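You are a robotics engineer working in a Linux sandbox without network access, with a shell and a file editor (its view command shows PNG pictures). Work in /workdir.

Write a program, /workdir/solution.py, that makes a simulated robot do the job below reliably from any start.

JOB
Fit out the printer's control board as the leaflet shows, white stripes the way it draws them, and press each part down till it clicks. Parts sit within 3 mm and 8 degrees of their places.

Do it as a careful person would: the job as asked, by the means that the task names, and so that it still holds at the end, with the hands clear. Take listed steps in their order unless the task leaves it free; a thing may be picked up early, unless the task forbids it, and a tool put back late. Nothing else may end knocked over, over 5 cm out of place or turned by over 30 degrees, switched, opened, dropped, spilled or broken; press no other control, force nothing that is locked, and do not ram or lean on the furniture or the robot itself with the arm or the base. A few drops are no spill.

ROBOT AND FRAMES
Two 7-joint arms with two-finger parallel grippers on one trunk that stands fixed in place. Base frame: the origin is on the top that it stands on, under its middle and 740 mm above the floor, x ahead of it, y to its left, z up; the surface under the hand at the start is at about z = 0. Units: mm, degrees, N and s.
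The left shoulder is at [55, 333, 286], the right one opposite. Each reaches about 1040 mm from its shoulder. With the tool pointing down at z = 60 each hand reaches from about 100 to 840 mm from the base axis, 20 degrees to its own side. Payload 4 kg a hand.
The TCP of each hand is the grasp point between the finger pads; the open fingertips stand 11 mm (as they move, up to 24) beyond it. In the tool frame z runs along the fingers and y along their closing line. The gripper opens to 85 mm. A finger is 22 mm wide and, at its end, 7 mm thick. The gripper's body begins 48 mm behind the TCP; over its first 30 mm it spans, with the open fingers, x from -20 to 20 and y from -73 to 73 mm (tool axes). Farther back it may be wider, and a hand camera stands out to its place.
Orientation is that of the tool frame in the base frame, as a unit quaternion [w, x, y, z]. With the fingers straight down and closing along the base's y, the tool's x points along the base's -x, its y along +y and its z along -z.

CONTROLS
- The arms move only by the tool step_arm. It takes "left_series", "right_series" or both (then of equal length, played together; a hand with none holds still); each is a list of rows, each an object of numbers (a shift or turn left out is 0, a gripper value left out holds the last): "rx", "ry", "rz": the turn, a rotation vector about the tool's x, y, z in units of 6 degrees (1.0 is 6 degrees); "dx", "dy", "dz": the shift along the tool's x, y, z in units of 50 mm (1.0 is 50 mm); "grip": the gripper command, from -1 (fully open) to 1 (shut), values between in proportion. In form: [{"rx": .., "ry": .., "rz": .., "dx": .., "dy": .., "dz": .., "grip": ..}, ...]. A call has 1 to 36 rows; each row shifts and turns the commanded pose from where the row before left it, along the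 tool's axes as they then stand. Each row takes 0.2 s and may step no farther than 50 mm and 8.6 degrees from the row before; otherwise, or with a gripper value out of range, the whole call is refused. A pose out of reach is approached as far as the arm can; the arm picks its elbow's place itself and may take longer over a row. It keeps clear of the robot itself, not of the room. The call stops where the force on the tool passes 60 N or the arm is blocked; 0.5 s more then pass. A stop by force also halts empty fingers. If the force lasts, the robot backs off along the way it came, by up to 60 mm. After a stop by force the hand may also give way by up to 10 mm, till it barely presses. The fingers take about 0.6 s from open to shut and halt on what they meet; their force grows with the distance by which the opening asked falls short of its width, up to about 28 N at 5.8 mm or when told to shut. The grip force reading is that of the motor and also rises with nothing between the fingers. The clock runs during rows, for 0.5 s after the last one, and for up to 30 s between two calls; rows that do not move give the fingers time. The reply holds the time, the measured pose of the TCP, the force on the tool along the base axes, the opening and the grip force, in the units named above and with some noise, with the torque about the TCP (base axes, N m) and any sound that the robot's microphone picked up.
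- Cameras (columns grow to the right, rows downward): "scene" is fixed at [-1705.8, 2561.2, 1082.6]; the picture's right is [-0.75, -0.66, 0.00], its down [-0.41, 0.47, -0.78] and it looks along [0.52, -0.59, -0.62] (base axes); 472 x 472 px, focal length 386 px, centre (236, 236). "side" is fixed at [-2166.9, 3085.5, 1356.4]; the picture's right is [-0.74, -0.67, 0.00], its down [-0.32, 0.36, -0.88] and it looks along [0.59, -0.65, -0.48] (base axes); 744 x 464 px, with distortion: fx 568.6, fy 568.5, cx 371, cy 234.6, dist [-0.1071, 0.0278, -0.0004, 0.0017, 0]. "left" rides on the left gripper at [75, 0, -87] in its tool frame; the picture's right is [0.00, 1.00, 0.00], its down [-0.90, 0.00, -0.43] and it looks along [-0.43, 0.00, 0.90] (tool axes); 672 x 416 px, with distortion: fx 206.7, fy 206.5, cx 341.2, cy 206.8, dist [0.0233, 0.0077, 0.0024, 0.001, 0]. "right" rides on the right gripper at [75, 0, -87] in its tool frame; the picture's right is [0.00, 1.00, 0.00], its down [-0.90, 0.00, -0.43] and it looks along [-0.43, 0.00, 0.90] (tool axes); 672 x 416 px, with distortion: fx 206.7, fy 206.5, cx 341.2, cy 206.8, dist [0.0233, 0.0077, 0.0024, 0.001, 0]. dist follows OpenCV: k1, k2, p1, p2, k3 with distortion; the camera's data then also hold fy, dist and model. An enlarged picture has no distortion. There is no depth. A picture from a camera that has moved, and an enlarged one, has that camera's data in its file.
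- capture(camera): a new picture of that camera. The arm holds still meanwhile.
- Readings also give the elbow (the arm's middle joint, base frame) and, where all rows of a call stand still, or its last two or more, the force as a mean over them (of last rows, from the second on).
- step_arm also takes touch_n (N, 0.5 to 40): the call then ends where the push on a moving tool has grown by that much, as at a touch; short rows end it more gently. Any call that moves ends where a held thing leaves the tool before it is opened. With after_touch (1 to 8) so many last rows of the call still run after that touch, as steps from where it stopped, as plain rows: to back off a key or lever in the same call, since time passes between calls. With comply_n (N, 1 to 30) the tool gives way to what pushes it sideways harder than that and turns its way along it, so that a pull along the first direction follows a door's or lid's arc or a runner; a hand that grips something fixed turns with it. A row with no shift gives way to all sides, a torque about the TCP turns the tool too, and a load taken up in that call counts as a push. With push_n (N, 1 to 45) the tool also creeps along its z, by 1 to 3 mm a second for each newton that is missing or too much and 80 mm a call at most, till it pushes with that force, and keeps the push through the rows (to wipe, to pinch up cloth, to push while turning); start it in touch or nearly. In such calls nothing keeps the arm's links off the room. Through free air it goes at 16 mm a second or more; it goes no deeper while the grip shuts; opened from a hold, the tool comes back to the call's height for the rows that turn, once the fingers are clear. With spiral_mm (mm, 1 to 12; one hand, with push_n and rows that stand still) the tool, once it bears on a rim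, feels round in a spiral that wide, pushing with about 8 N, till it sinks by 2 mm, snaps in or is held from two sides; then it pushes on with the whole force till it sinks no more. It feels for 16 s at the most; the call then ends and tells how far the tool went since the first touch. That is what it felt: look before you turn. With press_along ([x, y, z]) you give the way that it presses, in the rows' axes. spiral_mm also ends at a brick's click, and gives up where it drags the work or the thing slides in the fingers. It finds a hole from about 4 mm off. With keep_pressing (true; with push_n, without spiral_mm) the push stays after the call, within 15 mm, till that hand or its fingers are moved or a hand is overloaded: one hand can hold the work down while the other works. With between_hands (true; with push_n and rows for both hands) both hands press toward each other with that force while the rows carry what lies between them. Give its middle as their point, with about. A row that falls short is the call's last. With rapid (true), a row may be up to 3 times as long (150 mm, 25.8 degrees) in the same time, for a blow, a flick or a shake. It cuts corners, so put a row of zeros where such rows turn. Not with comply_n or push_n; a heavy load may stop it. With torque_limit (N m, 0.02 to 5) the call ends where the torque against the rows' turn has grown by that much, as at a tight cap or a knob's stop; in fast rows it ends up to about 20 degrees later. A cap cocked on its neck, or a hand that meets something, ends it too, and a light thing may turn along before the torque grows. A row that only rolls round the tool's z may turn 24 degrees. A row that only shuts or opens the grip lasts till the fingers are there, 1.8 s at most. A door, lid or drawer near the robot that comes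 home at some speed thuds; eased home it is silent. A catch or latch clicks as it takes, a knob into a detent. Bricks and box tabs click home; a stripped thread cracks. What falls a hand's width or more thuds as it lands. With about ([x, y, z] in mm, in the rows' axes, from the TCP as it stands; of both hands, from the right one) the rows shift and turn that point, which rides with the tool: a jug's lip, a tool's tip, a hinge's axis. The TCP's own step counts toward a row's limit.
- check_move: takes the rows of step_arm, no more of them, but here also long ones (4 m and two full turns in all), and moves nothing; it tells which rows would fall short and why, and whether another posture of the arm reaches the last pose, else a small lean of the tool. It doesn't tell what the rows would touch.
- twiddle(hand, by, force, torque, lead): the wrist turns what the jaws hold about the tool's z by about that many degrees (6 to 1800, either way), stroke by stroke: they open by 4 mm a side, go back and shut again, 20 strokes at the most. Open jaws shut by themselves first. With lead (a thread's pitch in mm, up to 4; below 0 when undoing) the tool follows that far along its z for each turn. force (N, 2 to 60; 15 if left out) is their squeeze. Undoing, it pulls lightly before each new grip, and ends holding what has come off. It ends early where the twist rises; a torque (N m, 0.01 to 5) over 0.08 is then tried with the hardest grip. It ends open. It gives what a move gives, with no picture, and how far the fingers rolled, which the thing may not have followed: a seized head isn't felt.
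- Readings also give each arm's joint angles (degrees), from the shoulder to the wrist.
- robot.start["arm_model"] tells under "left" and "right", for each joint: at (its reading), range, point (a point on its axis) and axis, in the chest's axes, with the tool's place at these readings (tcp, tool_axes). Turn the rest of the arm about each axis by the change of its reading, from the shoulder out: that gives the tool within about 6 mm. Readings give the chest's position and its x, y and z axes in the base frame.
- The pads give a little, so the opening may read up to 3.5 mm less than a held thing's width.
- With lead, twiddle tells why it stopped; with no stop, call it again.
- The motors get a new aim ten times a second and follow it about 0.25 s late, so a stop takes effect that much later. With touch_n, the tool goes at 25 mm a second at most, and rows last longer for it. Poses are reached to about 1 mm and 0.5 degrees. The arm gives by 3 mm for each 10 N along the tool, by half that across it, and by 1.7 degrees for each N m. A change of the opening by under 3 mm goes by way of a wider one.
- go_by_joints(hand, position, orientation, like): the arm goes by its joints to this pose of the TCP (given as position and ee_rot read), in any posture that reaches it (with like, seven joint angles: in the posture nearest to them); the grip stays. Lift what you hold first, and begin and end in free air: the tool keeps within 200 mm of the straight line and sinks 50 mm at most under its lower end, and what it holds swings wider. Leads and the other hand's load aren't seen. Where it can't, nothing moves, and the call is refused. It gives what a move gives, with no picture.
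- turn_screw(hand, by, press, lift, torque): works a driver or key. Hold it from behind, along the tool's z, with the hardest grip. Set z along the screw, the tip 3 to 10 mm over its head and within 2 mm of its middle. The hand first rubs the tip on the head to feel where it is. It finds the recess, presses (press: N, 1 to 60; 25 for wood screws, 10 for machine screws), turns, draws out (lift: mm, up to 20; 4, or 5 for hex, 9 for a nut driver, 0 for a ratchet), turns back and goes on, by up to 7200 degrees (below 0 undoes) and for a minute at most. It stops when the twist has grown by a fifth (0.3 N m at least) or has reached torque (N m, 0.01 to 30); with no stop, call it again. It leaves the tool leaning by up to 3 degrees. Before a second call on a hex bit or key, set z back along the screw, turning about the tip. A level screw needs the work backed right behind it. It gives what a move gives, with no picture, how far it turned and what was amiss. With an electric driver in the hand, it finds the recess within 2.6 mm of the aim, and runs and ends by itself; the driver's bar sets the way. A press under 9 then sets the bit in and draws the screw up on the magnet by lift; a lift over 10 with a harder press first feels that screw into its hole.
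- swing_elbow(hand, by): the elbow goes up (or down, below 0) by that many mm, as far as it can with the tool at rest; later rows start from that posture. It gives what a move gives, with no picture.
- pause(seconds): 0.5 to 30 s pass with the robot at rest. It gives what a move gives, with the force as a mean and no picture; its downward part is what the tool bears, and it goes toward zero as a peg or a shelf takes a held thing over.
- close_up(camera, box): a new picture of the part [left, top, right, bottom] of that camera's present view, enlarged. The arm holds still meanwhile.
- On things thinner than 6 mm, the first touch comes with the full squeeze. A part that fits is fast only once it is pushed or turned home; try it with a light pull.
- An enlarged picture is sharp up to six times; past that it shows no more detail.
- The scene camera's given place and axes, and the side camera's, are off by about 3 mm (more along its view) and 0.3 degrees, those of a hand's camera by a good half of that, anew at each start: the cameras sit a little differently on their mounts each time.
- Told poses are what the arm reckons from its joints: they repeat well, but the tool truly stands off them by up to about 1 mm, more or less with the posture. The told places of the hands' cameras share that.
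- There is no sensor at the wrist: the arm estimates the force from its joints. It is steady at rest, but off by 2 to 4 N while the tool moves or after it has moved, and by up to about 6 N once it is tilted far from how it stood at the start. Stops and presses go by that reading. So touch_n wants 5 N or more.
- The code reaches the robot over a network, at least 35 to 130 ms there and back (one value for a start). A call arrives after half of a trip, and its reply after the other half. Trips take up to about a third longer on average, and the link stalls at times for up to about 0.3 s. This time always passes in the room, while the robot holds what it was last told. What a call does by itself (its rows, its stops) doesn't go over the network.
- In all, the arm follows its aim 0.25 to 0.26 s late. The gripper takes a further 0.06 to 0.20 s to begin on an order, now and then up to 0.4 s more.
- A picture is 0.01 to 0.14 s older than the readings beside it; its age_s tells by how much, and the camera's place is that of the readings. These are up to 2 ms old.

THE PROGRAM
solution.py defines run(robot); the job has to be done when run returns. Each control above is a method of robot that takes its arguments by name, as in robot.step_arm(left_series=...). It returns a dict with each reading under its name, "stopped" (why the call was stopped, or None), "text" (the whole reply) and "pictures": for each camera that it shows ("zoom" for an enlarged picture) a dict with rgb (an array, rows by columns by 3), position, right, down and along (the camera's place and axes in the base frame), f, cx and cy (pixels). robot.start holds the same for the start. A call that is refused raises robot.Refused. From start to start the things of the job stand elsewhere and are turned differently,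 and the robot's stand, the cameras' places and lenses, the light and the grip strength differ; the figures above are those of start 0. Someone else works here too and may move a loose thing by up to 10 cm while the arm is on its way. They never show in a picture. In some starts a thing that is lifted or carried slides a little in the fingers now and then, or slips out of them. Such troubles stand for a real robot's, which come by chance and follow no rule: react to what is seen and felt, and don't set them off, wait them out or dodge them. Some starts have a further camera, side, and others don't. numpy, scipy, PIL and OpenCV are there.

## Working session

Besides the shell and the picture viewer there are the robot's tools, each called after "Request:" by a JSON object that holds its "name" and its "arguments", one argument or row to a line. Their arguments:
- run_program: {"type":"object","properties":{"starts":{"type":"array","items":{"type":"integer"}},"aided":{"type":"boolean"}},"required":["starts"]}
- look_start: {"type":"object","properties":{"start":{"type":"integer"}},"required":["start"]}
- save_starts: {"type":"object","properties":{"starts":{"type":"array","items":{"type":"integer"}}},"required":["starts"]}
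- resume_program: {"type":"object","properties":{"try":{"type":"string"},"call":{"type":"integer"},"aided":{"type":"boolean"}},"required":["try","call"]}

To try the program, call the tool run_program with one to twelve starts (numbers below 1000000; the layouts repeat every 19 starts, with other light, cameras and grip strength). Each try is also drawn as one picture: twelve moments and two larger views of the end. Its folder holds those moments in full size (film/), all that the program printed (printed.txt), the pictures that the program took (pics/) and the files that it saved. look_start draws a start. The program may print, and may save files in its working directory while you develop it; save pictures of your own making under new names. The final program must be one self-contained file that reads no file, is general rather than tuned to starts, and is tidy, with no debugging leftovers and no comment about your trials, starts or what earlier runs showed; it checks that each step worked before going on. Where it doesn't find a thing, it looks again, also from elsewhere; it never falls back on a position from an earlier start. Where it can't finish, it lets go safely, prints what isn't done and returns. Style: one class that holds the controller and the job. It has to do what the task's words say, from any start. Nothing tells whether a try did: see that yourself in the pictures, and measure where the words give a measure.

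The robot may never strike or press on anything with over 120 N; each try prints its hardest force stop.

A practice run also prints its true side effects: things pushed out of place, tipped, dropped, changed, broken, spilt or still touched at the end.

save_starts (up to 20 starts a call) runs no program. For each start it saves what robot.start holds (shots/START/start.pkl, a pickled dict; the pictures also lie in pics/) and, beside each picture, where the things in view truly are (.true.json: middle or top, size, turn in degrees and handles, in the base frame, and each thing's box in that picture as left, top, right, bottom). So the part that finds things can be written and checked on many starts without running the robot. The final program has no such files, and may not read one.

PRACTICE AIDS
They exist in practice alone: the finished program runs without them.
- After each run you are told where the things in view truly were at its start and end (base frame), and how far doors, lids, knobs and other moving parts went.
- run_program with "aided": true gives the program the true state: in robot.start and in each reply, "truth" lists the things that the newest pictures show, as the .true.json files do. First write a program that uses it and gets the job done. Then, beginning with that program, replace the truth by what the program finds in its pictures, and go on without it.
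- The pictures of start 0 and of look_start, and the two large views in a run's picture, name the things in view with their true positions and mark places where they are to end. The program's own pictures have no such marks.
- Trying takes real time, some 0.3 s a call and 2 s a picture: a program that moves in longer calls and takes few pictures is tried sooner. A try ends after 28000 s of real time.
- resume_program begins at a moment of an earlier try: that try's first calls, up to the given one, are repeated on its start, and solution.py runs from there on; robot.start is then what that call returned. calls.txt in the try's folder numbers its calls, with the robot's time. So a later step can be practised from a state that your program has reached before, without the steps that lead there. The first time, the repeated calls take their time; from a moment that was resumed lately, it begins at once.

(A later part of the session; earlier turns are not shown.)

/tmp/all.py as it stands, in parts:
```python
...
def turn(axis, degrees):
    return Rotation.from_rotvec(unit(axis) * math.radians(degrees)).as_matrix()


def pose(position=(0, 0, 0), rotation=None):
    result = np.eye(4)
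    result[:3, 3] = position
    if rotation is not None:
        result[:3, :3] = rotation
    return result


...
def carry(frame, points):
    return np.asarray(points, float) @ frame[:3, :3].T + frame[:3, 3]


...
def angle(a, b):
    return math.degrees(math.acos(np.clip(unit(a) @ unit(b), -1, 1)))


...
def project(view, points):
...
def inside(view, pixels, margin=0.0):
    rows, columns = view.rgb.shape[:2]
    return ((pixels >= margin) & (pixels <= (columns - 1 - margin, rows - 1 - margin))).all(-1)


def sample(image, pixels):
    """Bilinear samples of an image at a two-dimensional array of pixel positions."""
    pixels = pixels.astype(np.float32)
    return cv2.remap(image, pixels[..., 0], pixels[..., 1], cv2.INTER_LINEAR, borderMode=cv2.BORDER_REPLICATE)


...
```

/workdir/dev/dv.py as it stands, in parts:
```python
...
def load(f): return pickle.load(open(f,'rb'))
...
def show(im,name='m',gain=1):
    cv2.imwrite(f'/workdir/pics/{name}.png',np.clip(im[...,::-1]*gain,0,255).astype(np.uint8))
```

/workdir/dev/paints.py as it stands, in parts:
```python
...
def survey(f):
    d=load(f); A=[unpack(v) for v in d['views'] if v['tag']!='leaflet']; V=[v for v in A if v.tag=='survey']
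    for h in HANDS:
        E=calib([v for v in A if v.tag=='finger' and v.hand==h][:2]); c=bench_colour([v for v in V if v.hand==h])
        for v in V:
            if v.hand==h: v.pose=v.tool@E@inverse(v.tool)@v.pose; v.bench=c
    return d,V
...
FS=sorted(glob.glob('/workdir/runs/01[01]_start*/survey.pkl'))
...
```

View /workdir/pics/m.png

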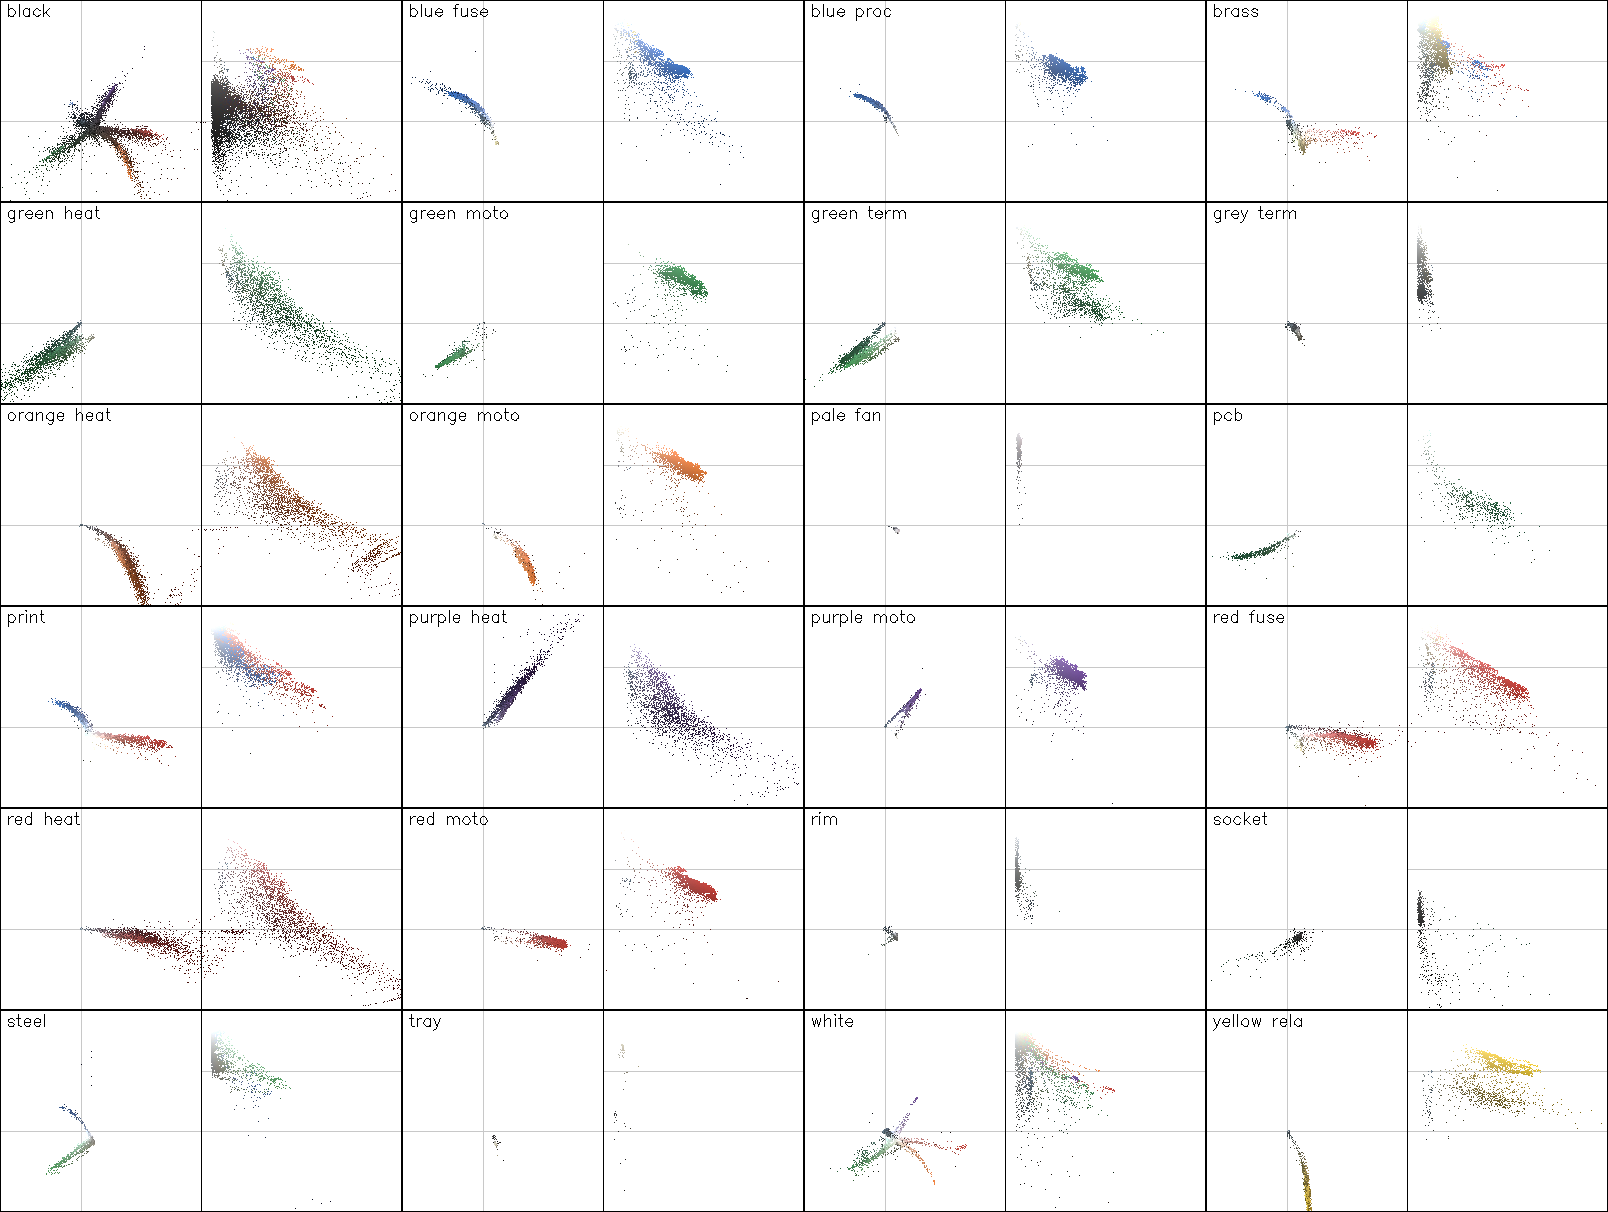

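```bash
cd /workdir && cat > /tmp/b.py <<'E'
import sys; sys.argv=['x']
exec(open('/workdir/dev/paints.py').read())
S=load('/workdir/dev/paints.pkl')
BENCH=np.array([109.,128,143])
def hsv(c):
    return cv2.cvtColor((c/143).astype(np.float32).reshape(1,-1,3),cv2.COLOR_RGB2HSV)[0]
def pr(k,c):
    h=hsv(c); m=h[:,1]>np.median(h[:,1])*.8; a=np.radians(h[m,0]); h0=np.degrees(np.angle(np.exp(1j*a).mean())); dh=(h[m,0]-h0+180)%360-180
    print(f'{k:12} hue',(h0+np.percentile(dh,[10,50,90])).round(),'sat',np.percentile(h[:,1],[3,15,50,85,97]),'val',np.percentile(h[:,2],[3,15,50,85,97]))
for k in sorted(S): pr(k,np.exp(S[k])*BENCH)
Bn=[];Tr=[];Pa=[];ims=[]
for f in FS:
    d,V=survey(f)
    for v in V: v.rgb=(v.rgb+6)/np.exp(v.bench)*BENCH
    def grab(F,x,y,z,W=V):
        P=carry(F,np.stack([*np.meshgrid(x,y),np.full((len(y),len(x)),z)],-1)); out=[]
        for v in W:
            q=project(v,P); out.append(np.where(inside(v,q)[...,None],sample(v.rgb,q),np.nan))
        return np.array(out)
    g=grab(pose(),np.arange(150,480,9.),np.arange(-400,500,9.),0).reshape(-1,3); g=g[np.isfinite(g[:,0])]; h=hsv(g); Bn.append(g[(abs(h[:,0]-205)<40)&(h[:,1]>.08)][::20])
    for n in ('left module tray','right module tray'):
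        if n in d['truth']:
            t=d['truth'][n]; F=pose((*t['centre'][:2],0),turn(Z,t['yaw']))
            g=grab(F,np.arange(-70,70,9.),np.arange(-100,100,9.),4).reshape(-1,3); g=g[np.isfinite(g[:,0])]; Tr.append(g[g.mean(1)>90])
            ims.append((n,np.nanmedian(grab(F,np.arange(-90,90,.5),np.arange(125,-125,-.5),13),0)))
    if 'board leaflet' in d['truth']:
        t=d['truth']['board leaflet']; F=pose((*t['centre'][:2],0),turn(Z,t['yaw']))@pose((0,-96,0),turn(X,63)); g=grab(F,np.arange(-200,200,9.),np.arange(3,290,9.),0).reshape(-1,3); Pa.append(g[np.isfinite(g[:,0])])
pr('bench',np.vstack(Bn)); pr('tray',np.vstack(Tr)); pr('paper',np.vstack(Pa))
L=np.nan_to_num(np.nanmean([i for n,i in ims if 'left' in n],0)); R=np.nan_to_num(np.nanmean([i for n,i in ims if 'right' in n],0))
for im in (L,R):
    lab,n=ndimage.label(im.mean(2)<120)
    for k,sl in enumerate(ndimage.find_objects(lab)):
        w,h=(sl[1].stop-sl[1].start)/2,(sl[0].stop-sl[0].start)/2
        if 4<w<60 and 4<h<60: print('x',(sl[1].stop+sl[1].start-1)/4-90,'y',125-(sl[0].stop+sl[0].start-1)/4,w,h)
show(np.hstack([L,R,np.nan_to_num(ims[1][1]),np.nan_to_num(ims[2][1])]))
E
python3 /tmp/b.py 2>&1 | grep -v Warn
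```

```text
black        hue [-143.    7.  124.] sat [0.01 0.03 0.12 0.45 0.69] val [0.2  0.31 0.44 0.58 1.16]
blue fuse    hue [-145. -143. -141.] sat [0.11 0.33 0.57 0.67 0.71] val [0.51 0.9  1.26 1.46 1.65]
blue proc    hue [-144. -142. -141.] sat [0.09 0.43 0.53 0.62 0.66] val [0.76 0.98 1.13 1.25 1.33]
brass        hue [ 23.  47. 215.] sat [0.03 0.08 0.21 0.32 0.62] val [0.53 0.93 1.34 1.89 2.18]
green heat   hue [123. 135. 147.] sat [0.17 0.26 0.44 0.67 0.82] val [0.23 0.34 0.55 0.86 1.14]
green moto   hue [134. 136. 138.] sat [0.29 0.39 0.47 0.54 0.57] val [0.42 0.8  0.94 1.04 1.12]
green term   hue [129. 135. 146.] sat [0.12 0.27 0.43 0.51 0.57] val [0.48 0.56 0.97 1.16 1.43]
grey term    hue [ 41. 192. 216.] sat [0.   0.01 0.03 0.1  0.16] val [0.48 0.55 1.   1.12 1.3 ]
orange heat  hue [17. 20. 22.] sat [0.2  0.47 0.65 0.88 0.93] val [0.45 0.58 0.8  1.2  1.46]
orange moto  hue [20. 22. 24.] sat [0.16 0.56 0.66 0.72 0.74] val [0.73 1.32 1.48 1.61 1.75]
pale fan     hue [-78. -27.   1.] sat [0.02 0.02 0.03 0.04 0.06] val [0.96 1.21 1.38 1.47 1.52]
pcb          hue [138. 146. 149.] sat [0.09 0.26 0.45 0.57 0.62] val [0.38 0.49 0.58 0.7  1.16]
print        hue [-143.   -1.    8.] sat [0.05 0.11 0.24 0.51 0.69] val [0.95 1.15 1.48 1.79 2.01]
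purple heat  hue [-103.  -95.  -89.] sat [0.22 0.29 0.42 0.58 0.73] val [0.27 0.38 0.54 0.84 1.09]
purple moto  hue [-95. -93. -91.] sat [0.24 0.35 0.42 0.46 0.49] val [0.68 0.91 1.03 1.15 1.23]
red fuse     hue [0. 3. 6.] sat [0.11 0.25 0.54 0.7  0.74] val [0.54 0.91 1.29 1.52 1.68]
red heat     hue [-2.  2.  5.] sat [0.17 0.37 0.55 0.79 0.9 ] val [0.36 0.45 0.66 1.04 1.35]
red moto     hue [2. 3. 4.] sat [0.31 0.54 0.62 0.69 0.71] val [0.69 1.1  1.22 1.32 1.44]
rim          hue [-308. -153. -134.] sat [0.   0.01 0.03 0.07 0.23] val [0.47 0.63 0.83 1.11 1.45]
socket       hue [-11.  59. 149.] sat [0.01 0.02 0.04 0.18 0.5 ] val [0.08 0.15 0.37 0.45 0.54]
steel        hue [ 40. 133. 222.] sat [0.   0.01 0.05 0.14 0.41] val [0.84 0.98 1.33 1.9  2.2 ]
tray         hue [40. 43. 45.] sat [0.02 0.11 0.12 0.13 0.15] val [0.27 1.07 1.42 1.47 1.49]
white        hue [ 23.  45. 166.] sat [0.01 0.03 0.06 0.1  0.38] val [0.74 1.41 1.59 1.74 1.87]
yellow rela  hue [45. 47. 48.] sat [0.25 0.55 0.65 0.74 0.77] val [0.64 0.8  1.45 1.63 1.73]
bench        hue [-156. -153. -151.] sat [0.2  0.23 0.24 0.25 0.26] val [0.62 0.86 1.   1.08 1.15]
tray         hue [40. 43. 46.] sat [0.09 0.11 0.12 0.14 0.15] val [1.   1.29 1.45 1.55 1.64]
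paper        hue [ 34.  44. 136.] sat [0.03 0.05 0.07 0.19 0.36] val [0.43 0.68 1.2  1.51 1.64]
x -28.0 y 22.5 23.5 29.5
x 20.0 y 22.25 23.5 29.0
x -28.25 y -29.25 24.0 30.0
x 19.75 y -29.5 24.0 30.5
x 17.75 y 21.5 23.0 26.5
x -36.25 y 1.75 26.0 46.0
x 50.0 y -20.0 19.5 20.5
x -36.25 y -60.75 11.0 23.0
x 7.75 y -60.75 11.0 23.0
x 49.75 y -65.75 20.0 21.0
x 69.0 y -108.0 13.5 4.5
```

View /workdir/pics/m.png

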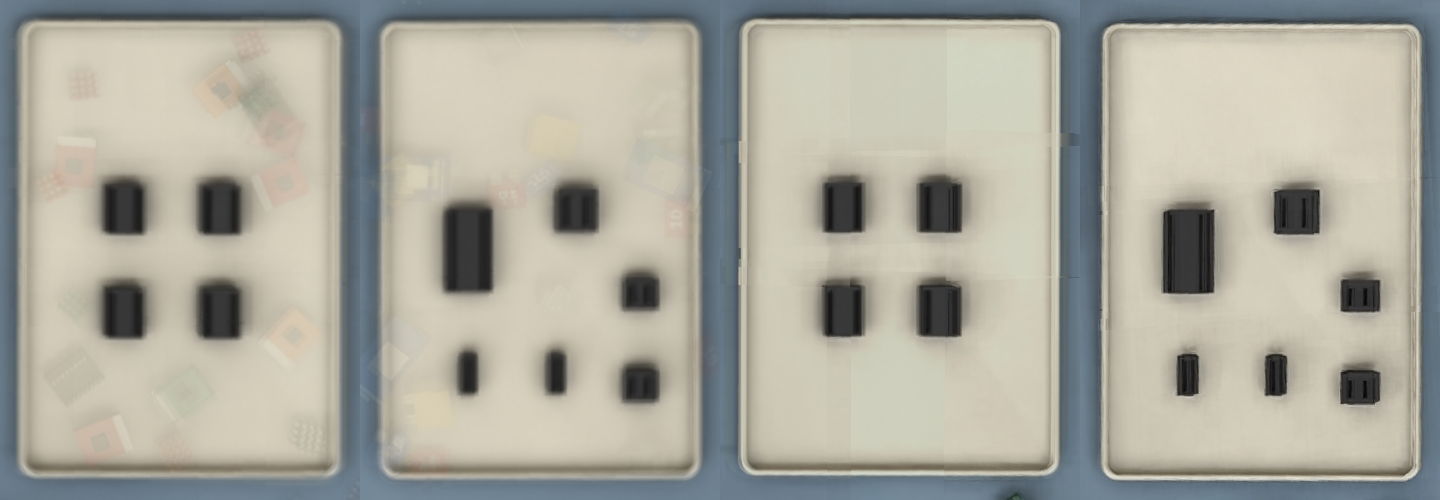

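```bash
cd /workdir && ls -la . src dev && wc -l src/*
```

```text
.:
total 144
drwxr-xr-x  9 agent agent  4096 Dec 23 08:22 .
drwxr-xr-x 22 root  root   4096 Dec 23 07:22 ..
drwxr-xr-x  2 agent agent  4096 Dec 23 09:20 __pycache__
drwxr-xr-x  2 agent agent  4096 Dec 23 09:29 dev
drwxr-xr-x  2 agent agent  4096 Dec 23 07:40 pics
drwxr-xr-x 35 agent agent  4096 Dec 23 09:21 runs
drwxr-xr-x 21 agent agent  4096 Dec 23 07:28 shots
-rw-r--r--  1 agent agent 79842 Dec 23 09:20 solution.py
drwxr-xr-x  2 agent agent  4096 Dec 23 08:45 src
drwxr-xr-x  3 agent agent  4096 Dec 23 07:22 start0
-rw-r--r--  1 agent agent   574 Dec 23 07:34 tab.py
-rw-r--r--  1 agent agent 18152 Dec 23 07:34 tab.txt

dev:
total 1044
drwxr-xr-x 2 agent agent   4096 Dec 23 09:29 .
drwxr-xr-x 9 agent agent   4096 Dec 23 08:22 ..
-rwxr-xr-x 1 agent agent    173 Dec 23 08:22 build.sh
-rw-r--r-- 1 agent agent   1030 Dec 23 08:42 bundle.py
-rw-r--r-- 1 agent agent   2707 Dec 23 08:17 dims.py
-rw-r--r-- 1 agent agent   2841 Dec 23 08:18 dims2.py
-rw-r--r-- 1 agent agent   1593 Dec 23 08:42 dv.py
-rw-r--r-- 1 agent agent    767 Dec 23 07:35 ex1.py
-rw-r--r-- 1 agent agent    671 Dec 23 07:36 ex2.py
-rw-r--r-- 1 agent agent   1392 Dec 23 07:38 ex3.py
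-rw-r--r-- 1 agent agent   1884 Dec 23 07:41 ex4.py
-rw-r--r-- 1 agent agent   1823 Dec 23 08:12 ex5.py
-rw-r--r-- 1 agent agent   2039 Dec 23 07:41 kin0.py
-rw-r--r-- 1 agent agent   2608 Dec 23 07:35 lib0.py
-rw-r--r-- 1 agent agent    464 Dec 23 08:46 mktruth.py
-rw-r--r-- 1 agent agent    695 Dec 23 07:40 mont.py
-rw-r--r-- 1 agent agent 903163 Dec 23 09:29 paints.pkl
-rw-r--r-- 1 agent agent   3903 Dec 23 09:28 paints.py
-rw-r--r-- 1 agent agent    824 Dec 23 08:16 rect.py
-rw-r--r-- 1 agent agent   4892 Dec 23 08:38 t1.py
-rw-r--r-- 1 agent agent  37285 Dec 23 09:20 t2.py
-rw-r--r-- 1 agent agent   2200 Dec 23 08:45 t_lib.py
-rw-r--r-- 1 agent agent   1595 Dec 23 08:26 t_survey.py
-rw-r--r-- 1 agent agent  31045 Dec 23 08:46 truths.py

src:
total 64
drwxr-xr-x 2 agent agent  4096 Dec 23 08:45 .
drwxr-xr-x 9 agent agent  4096 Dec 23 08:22 ..
-rw-r--r-- 1 agent agent  3039 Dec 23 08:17 a_geom.py
-rw-r--r-- 1 agent agent  4375 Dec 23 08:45 b_models.py
-rw-r--r-- 1 agent agent  9844 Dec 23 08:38 c_fit.py
-rw-r--r-- 1 agent agent  9637 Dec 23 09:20 d_arm.py
-rw-r--r-- 1 agent agent 12168 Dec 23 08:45 m_motion.py
-rw-r--r-- 1 agent agent  1157 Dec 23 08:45 n_sight.py
-rw-r--r-- 1 agent agent  2337 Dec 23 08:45 p_plan.py
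   92 src/a_geom.py
   77 src/b_models.py
  195 src/c_fit.py
  171 src/d_arm.py
  225 src/m_motion.py
   18 src/n_sight.py
   44 src/p_plan.py
  822 total
```

```bash
cd /workdir && cat src/a_geom.py src/b_models.py src/c_fit.py
```

```text
import itertools
import math
from types import SimpleNamespace as Record

import cv2
import numpy as np
from scipy import ndimage
from scipy.spatial.transform import Rotation

# ------------------------------------------------------------------ geometry
# A pose is a 4 x 4 matrix. Lengths are in mm and angles in degrees.

X, Y, Z = np.eye(3)
CORNERS = np.array(list(itertools.product((0, 1), repeat=3)), bool)


def unit(v):
    v = np.asarray(v, float)
    return v / (np.linalg.norm(v, axis=-1, keepdims=True) + 1e-12)


def turn(axis, degrees):
    return Rotation.from_rotvec(unit(axis) * math.radians(degrees)).as_matrix()


def pose(position=(0, 0, 0), rotation=None):
    result = np.eye(4)
    result[:3, 3] = position
    if rotation is not None:
        result[:3, :3] = rotation
    return result


def inverse(frame):
    return pose(-frame[:3, :3].T @ frame[:3, 3], frame[:3, :3].T)


def carry(frame, points):
    return np.asarray(points, float) @ frame[:3, :3].T + frame[:3, 3]


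def shifted(frame, by):
    return pose(frame[:3, 3] + by, frame[:3, :3])


def turn_between(a, b):
    """Rotation vector, in base axes, that turns pose a to pose b."""
    return Rotation.from_matrix(b[:3, :3] @ a[:3, :3].T).as_rotvec(degrees=True)


def apart(a, b):
    """Distance and angle between two poses."""
    return np.linalg.norm(b[:3, 3] - a[:3, 3]), np.linalg.norm(turn_between(a, b))


def angle(a, b):
    return math.degrees(math.acos(np.clip(unit(a) @ unit(b), -1, 1)))


def aligning(a, b):
    """The shortest rotation that takes direction a to direction b."""
    axis = np.cross(a, b)
    if np.linalg.norm(axis) < 1e-9:
        axis = np.cross(a, (0.6, 0.0, 0.8))
    return turn(axis, angle(a, b))


def box(paint, width, depth, bottom, top, x=0.0, y=0.0, radius=0.0):
    """A box of a model; a radius below 0 marks one whose edges are not to be measured."""
    return paint, (x - width / 2, y - depth / 2, bottom), (x + width / 2, y + depth / 2, top), radius


def model(boxes):
    paints, low, high, radii = zip(*boxes)
    low, high = np.array(low, float), np.array(high, float)
    return Record(paints=paints, low=low, high=high, radii=np.array(radii, float), boxes=list(boxes),
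                  corners=np.where(CORNERS[None], high[:, None], low[:, None]).reshape(-1, 3),
                  middle=(low.min(0) + high.max(0)) / 2, size=high.max(0) - low.min(0))


def cast(shape, origin, rays):
    """Where rays first meet a model: distance (inf for a miss), box and face."""
    reciprocal = 1 / np.where(np.abs(rays) < 1e-9, 1e-9, rays)[:, None]
    origin = np.asarray(origin, float).reshape(-1, 1, 3)
    a, b = (shape.low - origin) * reciprocal, (shape.high - origin) * reciprocal
    enter, leave = np.minimum(a, b), np.maximum(a, b).min(2)
    distance = enter.max(2)
    distance[(distance > leave) | (leave < 0)] = np.inf
    which, each = distance.argmin(1), np.arange(len(rays))
    axis = enter[each, which].argmax(1)
    return distance[each, which], which, 2 * axis + (rays[each, axis] < 0)


# ------------------------------------------------------------------ the things of the job
# A part's frame has its origin in the middle of the face that it sits on, z up, and is turned like
# the board's frame when the part is fitted: x to the right and y to the back, as on the leaflet.

PCB_TOP, SOCKET_TOP, PIN_LENGTH = 21.6, 30.6, 6.0


def module(width, length, pins, pitch, row):
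    """What motor drivers and the processor share: header, circuit board, stripe and pins."""
    return [box('black', width, length, 0, 4.4), box('own', width, length, 4.4, 6),
            box('white', width - 0.1, 4.35, 6, 6.1, y=length / 2 - 2.2)] + [
        box('brass', 1, 1.7, -PIN_LENGTH, 0, x, (k - (pins - 1) / 2) * pitch, radius=-1)
        for x in (-row, row) for k in range(pins)]


def blades(width, places):
    return [box('brass', 1, width, -PIN_LENGTH + 0.7, 0, x, y) for x, y in places] + [
        box('brass', 0.6, width - 1, -PIN_LENGTH, -PIN_LENGTH + 0.7, x, y, radius=-1) for x, y in places]


def kind(looks, body, extras=(), turns=1):
    """looks: what a camera sees; body: where fingers may hold it; turns: its symmetry about z."""
    return Record(looks=model(looks), body=model([body]), solid=model([body, *extras]),
                  turns=[pose(rotation=turn(Z, 360 * k / turns)) for k in range(turns)])


FINS = (-5.55, -1.85, 1.85, 5.55)
BRIDGE_LEGS = [box('own', 14, 35, 0, 33, x) for x in (-72, 72)]
KINDS = {
    'motor driver': kind(
        module(19, 25, 8, 2.75, 6.35) + [box('black', 8, 8, 6, 6.6, y=-2), box('black', 6.8, 6.8, 6.6, 8, y=-2, radius=-1)],
        box('', 19, 25, 0, 6), [box('', 8, 8, 6, 8, y=-2), box('', 13.7, 21, -PIN_LENGTH, 0)]),
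    'heat sink': kind(
        [box('own', 13, 13, 0, 4)] + [box('own', 1.9, 1.9, 4, 13, x, y) for x in FINS for y in FINS],
        box('', 13, 13, 0, 13), turns=4),
    'processor module': kind(
        module(22, 42, 14, 2.75, 7.7) + [box('own', 14, 17, 6, 8.3, y=-0.5), box('steel', 14, 17, 8.3, 8.6, y=-0.5)],
        box('', 22, 42, 0, 6), [box('', 14, 17, 6, 8.6, y=-0.5), box('', 16.4, 38, -PIN_LENGTH, 0)]),
    'relay': kind(
        [box('own', 19, 22, 0, 18, radius=0.7)] + blades(5.2, [(x, y) for x in (-5, 5) for y in (-4.4, 4.4)]),
        box('', 19, 22, 0, 18), [box('', 11, 14, -PIN_LENGTH, 0)], turns=2),
    'fuse': kind(
        [box('own', 5.3, 19, 0, 12.5, radius=0.6), box('print', 5.4, 9, 3, 9.5, radius=-1)]
        + blades(5.5, [(0, -4.55), (0, 4.55)]),
        box('', 5.3, 19, 0, 12.5), [box('', 1, 14.6, -PIN_LENGTH, 0)], turns=2),
    'terminal plug': kind(
        [box('own', 16, 16, 0, 17, radius=0.7), box('white', 14.2, 3.3, 17, 17.2, y=-5.7)]
        + [box('black', 4.7, 0.2, 5, 11.1, x, -8) for x in (-3.8, 3.8)]
        + [box('steel', 4.2, 4.2, 17, 17.2, x, 1, radius=-1) for x in (-3.8, 3.8)]
        + blades(6, [(-3.75, 0), (3.75, 0)]),
        box('', 16, 16, 0, 17), [box('', 8.5, 6, -PIN_LENGTH, 0)]),
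    'fan bridge': kind(
        [box('own', 162, 44, 33, 37), box('black', 40, 40, 37, 47)] + BRIDGE_LEGS,
        box('', 162, 44, 33, 37), [box('', 40, 40, 37, 47)] + BRIDGE_LEGS, turns=2),
}

DRIVER_PLACES = {'purple': -48, 'green': -16, 'red': 16, 'orange': 48}

# The leaflet's steps in their order: colour, kind and seat on the board of each part.
STEPS = [
    [(colour, 'motor driver', (x, 30, SOCKET_TOP)) for colour, x in DRIVER_PLACES.items()],
    [(colour, 'heat sink', (x, 28, SOCKET_TOP + 6)) for colour, x in DRIVER_PLACES.items()],
    [('blue', 'processor module', (0, -27, SOCKET_TOP))],
    [('yellow', 'relay', (36, -27, SOCKET_TOP))],
    [('blue', 'fuse', (-34, -27, SOCKET_TOP)), ('red', 'fuse', (-62, -27, SOCKET_TOP))],
    [('grey', 'terminal plug', (70, -9, SOCKET_TOP)), ('green', 'terminal plug', (70, -42, SOCKET_TOP))],
    [('pale', 'fan bridge', (0, 30, PCB_TOP))],
]

SOCKETS = [box('black', width, depth, PCB_TOP, SOCKET_TOP, x, y) for width, depth, x, y in (
    *((19, 25, x, 30) for x in DRIVER_PLACES.values()), (7, 20, -62, -27), (7, 20, -34, -27),
    (22, 42, 0, -27), (19, 22, 36, -27), (16, 16, 70, -9), (16, 16, 70, -42))]
BOARD = model([box('steel', 200, 144, 0, 13, radius=-1), box('green', 176, 120, PCB_TOP - 1.6, PCB_TOP), *SOCKETS,
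               box('black', 8, 8, PCB_TOP, 33, -76, -5, radius=-1),
               *(box('brass', 6, 6, PCB_TOP, 41, x, 30, radius=-1) for x in (-73, 73))])


# ------------------------------------------------------------------ pictures
# A view holds a picture, its camera's pose (x right, y down, z along) and its lens.

def project(view, points):
    local = (np.asarray(points, float) - view.pose[:3, 3]) @ view.pose[:3, :3]
    depth = np.maximum(local[..., 2], 1.0)
    x, y = local[..., 0] / depth, local[..., 1] / depth
    if view.dist is not None:
        k1, k2, p1, p2, k3 = view.dist
        r2 = np.minimum(x * x + y * y, 6.0)
        radial = 1 + r2 * (k1 + r2 * (k2 + r2 * k3))
        x, y = (x * radial + 2 * p1 * x * y + p2 * (r2 + 2 * x * x),
                y * radial + p1 * (r2 + 2 * y * y) + 2 * p2 * x * y)
    return np.stack([view.cx + view.fx * x, view.cy + view.fy * y], -1)


def rays_through(view, pixels):
    pixels = np.asarray(pixels, float)
    local = np.stack([(pixels[..., 0] - view.cx) / view.fx, (pixels[..., 1] - view.cy) / view.fy,
                      np.ones(pixels.shape[:-1])], -1)
    return unit(local @ view.pose[:3, :3].T)


def inside(view, pixels, margin=0.0):
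    rows, columns = view.rgb.shape[:2]
    return ((pixels >= margin) & (pixels <= (columns - 1 - margin, rows - 1 - margin))).all(-1)


def sample(image, pixels):
    """Bilinear samples of an image at a two-dimensional array of pixel positions."""
    pixels = pixels.astype(np.float32)
    return cv2.remap(image, pixels[..., 0], pixels[..., 1], cv2.INTER_LINEAR, borderMode=cv2.BORDER_REPLICATE)


def hidden(view, points, occluders):
    """Which points lie behind one of the (model, pose) pairs."""
    result = np.zeros(len(points), bool)
    for shape, frame in occluders:
        back = inverse(frame)
        eye = carry(back, view.pose[:3, 3])
        result |= cast(shape, eye, carry(back, points) - eye)[0] < 1
    return result


def visible_edges(view, shape, frame, occluders=()):
    """Points on the edges of a model that a view shows, with the face on either side of each."""
    eye = carry(inverse(frame), view.pose[:3, 3])
    pixel = np.linalg.norm(shape.middle - eye) / view.fx
    points, along, owner = [], [], []
    for index in np.flatnonzero(shape.radii >= 0):
        radius = shape.radii[index]
        low, high = shape.low[index] + radius, shape.high[index] - radius
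        for axis in range(3):
            length = high[axis] - low[axis] - 5 * pixel
            if length <= 0:
                continue
            count = int(np.clip(length / (5 * pixel), 1, 30))
            steps = ((np.arange(count) + 0.5) / count - 0.5) * length + (low[axis] + high[axis]) / 2
            for corner in CORNERS[~CORNERS[:, axis]]:
                line = np.tile(np.where(corner, high, low), (count, 1))
                line[:, axis] = steps
                outward = np.where(corner, 1.0, -1.0)
                outward[axis] = 0
                facing = (eye - line[count // 2]) * outward > 0
                if not facing.any():
                    continue
                if facing.sum() == 1:
                    tangent = np.cross(np.eye(3)[axis], eye - line[count // 2])
                    outward = tangent * np.sign(tangent @ outward)
                points.append(line + radius * unit(outward))
                along.append(np.tile(np.eye(3)[axis], (count, 1)))
                owner.append(np.full(count, index))
    points, along, owner = np.vstack(points), np.vstack(along), np.concatenate(owner)
    rays = points - eye
    reach = np.linalg.norm(rays, axis=1)
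    across = np.cross(along, unit(rays))
    keep = (np.linalg.norm(across, axis=1) > 0.25) & inside(view, project(view, carry(frame, points)), 4)
    across = unit(across)
    slack = shape.radii[owner]
    distance, which, _ = cast(shape, eye, unit(rays))
    keep &= (distance > reach - 0.3) | (which == owner)
    sides = []
    for sign in (-1, 1):
        beside = points + sign * across * (0.7 * pixel + 0.6 * slack)[:, None]
        distance, which, face = cast(shape, eye, unit(beside - eye))
        sides.append(np.where(np.isfinite(distance), 6 * which + face, -1))
        keep &= ~hidden(view, carry(frame, points + sign * across * 5 * pixel), occluders)
    paints = np.array(shape.paints + ('',))
    alike = paints[sides[0] // 6] == paints[sides[1] // 6]
    keep &= ~(alike & (sides[0] % 6 == sides[1] % 6))
    return Record(points=points[keep], across=across[keep], sides=np.array(sides).T[keep],
                  weight=np.where(alike, 0.3, 1.0)[keep], pixel=pixel)


def face_colours(view, shape, frame, occluders=()):
    """The median colour that the view has on each face of a model; NaN where none is seen."""
    outline = project(view, carry(frame, shape.corners))
    rows, columns = view.rgb.shape[:2]
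    low = np.clip(outline.min(0), 0, (columns - 2, rows - 2))
    high = np.clip(outline.max(0), low + 1, (columns - 1, rows - 1))
    grid = np.stack(np.meshgrid(*np.linspace(low, high, 56).T), -1)
    rays = rays_through(view, grid).reshape(-1, 3)
    distance, which, face = cast(shape, carry(inverse(frame), view.pose[:3, 3]), rays @ frame[:3, :3])
    seen = np.isfinite(distance)
    seen[seen] = ~hidden(view, view.pose[:3, 3] + rays[seen] * distance[seen, None], occluders)
    colours = sample(view.rgb, grid).reshape(-1, 3)[seen]
    kinds = np.unique(shape.paints, return_inverse=True)[1]
    groups = (6 * kinds[which] + face)[seen]
    table = np.full((6 * len(kinds) + 1, 3), np.nan)
    every = (6 * kinds[:, None] + np.arange(6)).ravel()
    for group in np.unique(groups):
        table[:-1][every == group] = np.median(colours[groups == group], 0)
    return table


def match_edges(view, shape, frame, reach, occluders=()):
    """For each visible edge point, the picture's edge within reach (mm) across it."""
    edges = visible_edges(view, shape, frame, occluders)
    if len(edges.points) < 4:
        return None
    start = project(view, carry(frame, edges.points))
    normal = unit(project(view, carry(frame, edges.points + 0.1 * edges.across)) - start)
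    span = max(3, round(reach / edges.pixel))
    steps = np.arange(-span - 3, span + 4)
    line = start[:, None] + steps[:, None] * normal[:, None]
    tangent = (normal[:, ::-1] * (1, -1))[:, None]
    profile = sum(sample(view.rgb, line + k * tangent) for k in (-1.5, 0, 1.5)) / 3
    slope = ndimage.gaussian_filter1d(profile, 1.0, axis=1, order=1, mode='nearest')
    colours = face_colours(view, shape, frame, occluders)[edges.sides]
    colours = np.where(np.isnan(colours), profile[:, [0, -1]], colours)
    expected = unit(colours[:, 1] - colours[:, 0])
    strength = np.maximum(np.einsum('nkc,nc->nk', slope, expected), 0)
    peak = (strength >= np.roll(strength, 1, 1)) & (strength > np.roll(strength, -1, 1)) & (abs(steps) <= span)
    best = (peak * np.sqrt(strength) * np.exp(-0.7 * (steps / span) ** 2)).argmax(1).clip(1, len(steps) - 2)
    each = np.arange(len(best))
    before, at, after = (strength[each, best + k] for k in (-1, 0, 1))
    offset = steps[best] + np.clip((before - after) / (2 * np.minimum(before - 2 * at + after, -1e-6)), -1, 1)
    edges.normal, edges.view = normal, view
    edges.target = (start * normal).sum(1) + offset
    edges.found = peak[each, best] * np.clip(at / 4.0, 0, 1)
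    return edges


def edge_errors(edges, frame):
    return (project(edges.view, carry(frame, edges.points)) * edges.normal).sum(1) - edges.target


def refine(views, shape, frame, freedom=(30, 30, 30, 30, 30, 30), reaches=(1.5, 1.0, 0.6, 0.4), occluders=()):
    """Fits a model's pose to the edges in the views.

    freedom is how far the pose may be off: mm along and degrees about the base axes.
    Returns the pose and the share of the model's edges that the pictures bear out.
    """
    centre = carry(frame, shape.middle)

    def moved(step):
        rotation = Rotation.from_rotvec(step[3:], degrees=True).as_matrix()
        return pose(centre + step[:3] - rotation @ centre, rotation) @ frame

    step, support, prior = np.zeros(6), 0.0, 1 / np.square(freedom)
    for reach in reaches:
        found = [match_edges(view, shape, moved(step), reach, occluders) for view in views]
        found = [edges for edges in found if edges is not None]
        if not found:
            return frame, 0.0

        def errors(step):
            return np.concatenate([edge_errors(edges, moved(step)) for edges in found])

        wanted = np.concatenate([edges.weight for edges in found])
        weight = wanted * np.concatenate([edges.found for edges in found])
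        pixel = np.concatenate([np.full(len(edges.weight), edges.pixel) for edges in found])
        error = errors(step)
        jacobian = np.stack([(errors(step + 0.01 * d) - error) / 0.01 for d in np.eye(6)], 1)
        change = np.zeros(6)
        for scale in (0.6, 0.4, 0.3, 0.2, 0.2):
            spread = np.maximum(scale * reach / pixel, 0.6)
            trust = 0.15 * weight / (1 + ((error + jacobian @ change) / spread) ** 2)
            change = -np.linalg.solve(jacobian.T @ (trust[:, None] * jacobian) + np.diag(prior),
                                      jacobian.T @ (trust * error) + prior * step)
        step += change
        support = weight @ (abs(errors(step)) < np.maximum(1.3, 0.25 / pixel)) / wanted.sum()
    return moved(step), float(support)



def line_support(view, lines, blur):
    """How strong the picture's edge is along each line; lines is an array (..., 2, 3) of end points."""
    ends = project(view, lines).reshape(-1, 2, 2)
    spots = ends[:, :1] + np.linspace(0, 1, 8)[:, None] * (ends[:, 1:] - ends[:, :1])
    normal = blur * unit((ends[:, 1:] - ends[:, :1])[..., ::-1] * (1, -1))
    image = cv2.GaussianBlur(view.rgb, (0, 0), blur)
    step = (sample(image, spots + normal) - sample(image, spots - normal)) * inside(view, spots)[..., None]
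    return np.sqrt(np.linalg.norm(step.mean(1), axis=1)).reshape(lines.shape[:-2])
```

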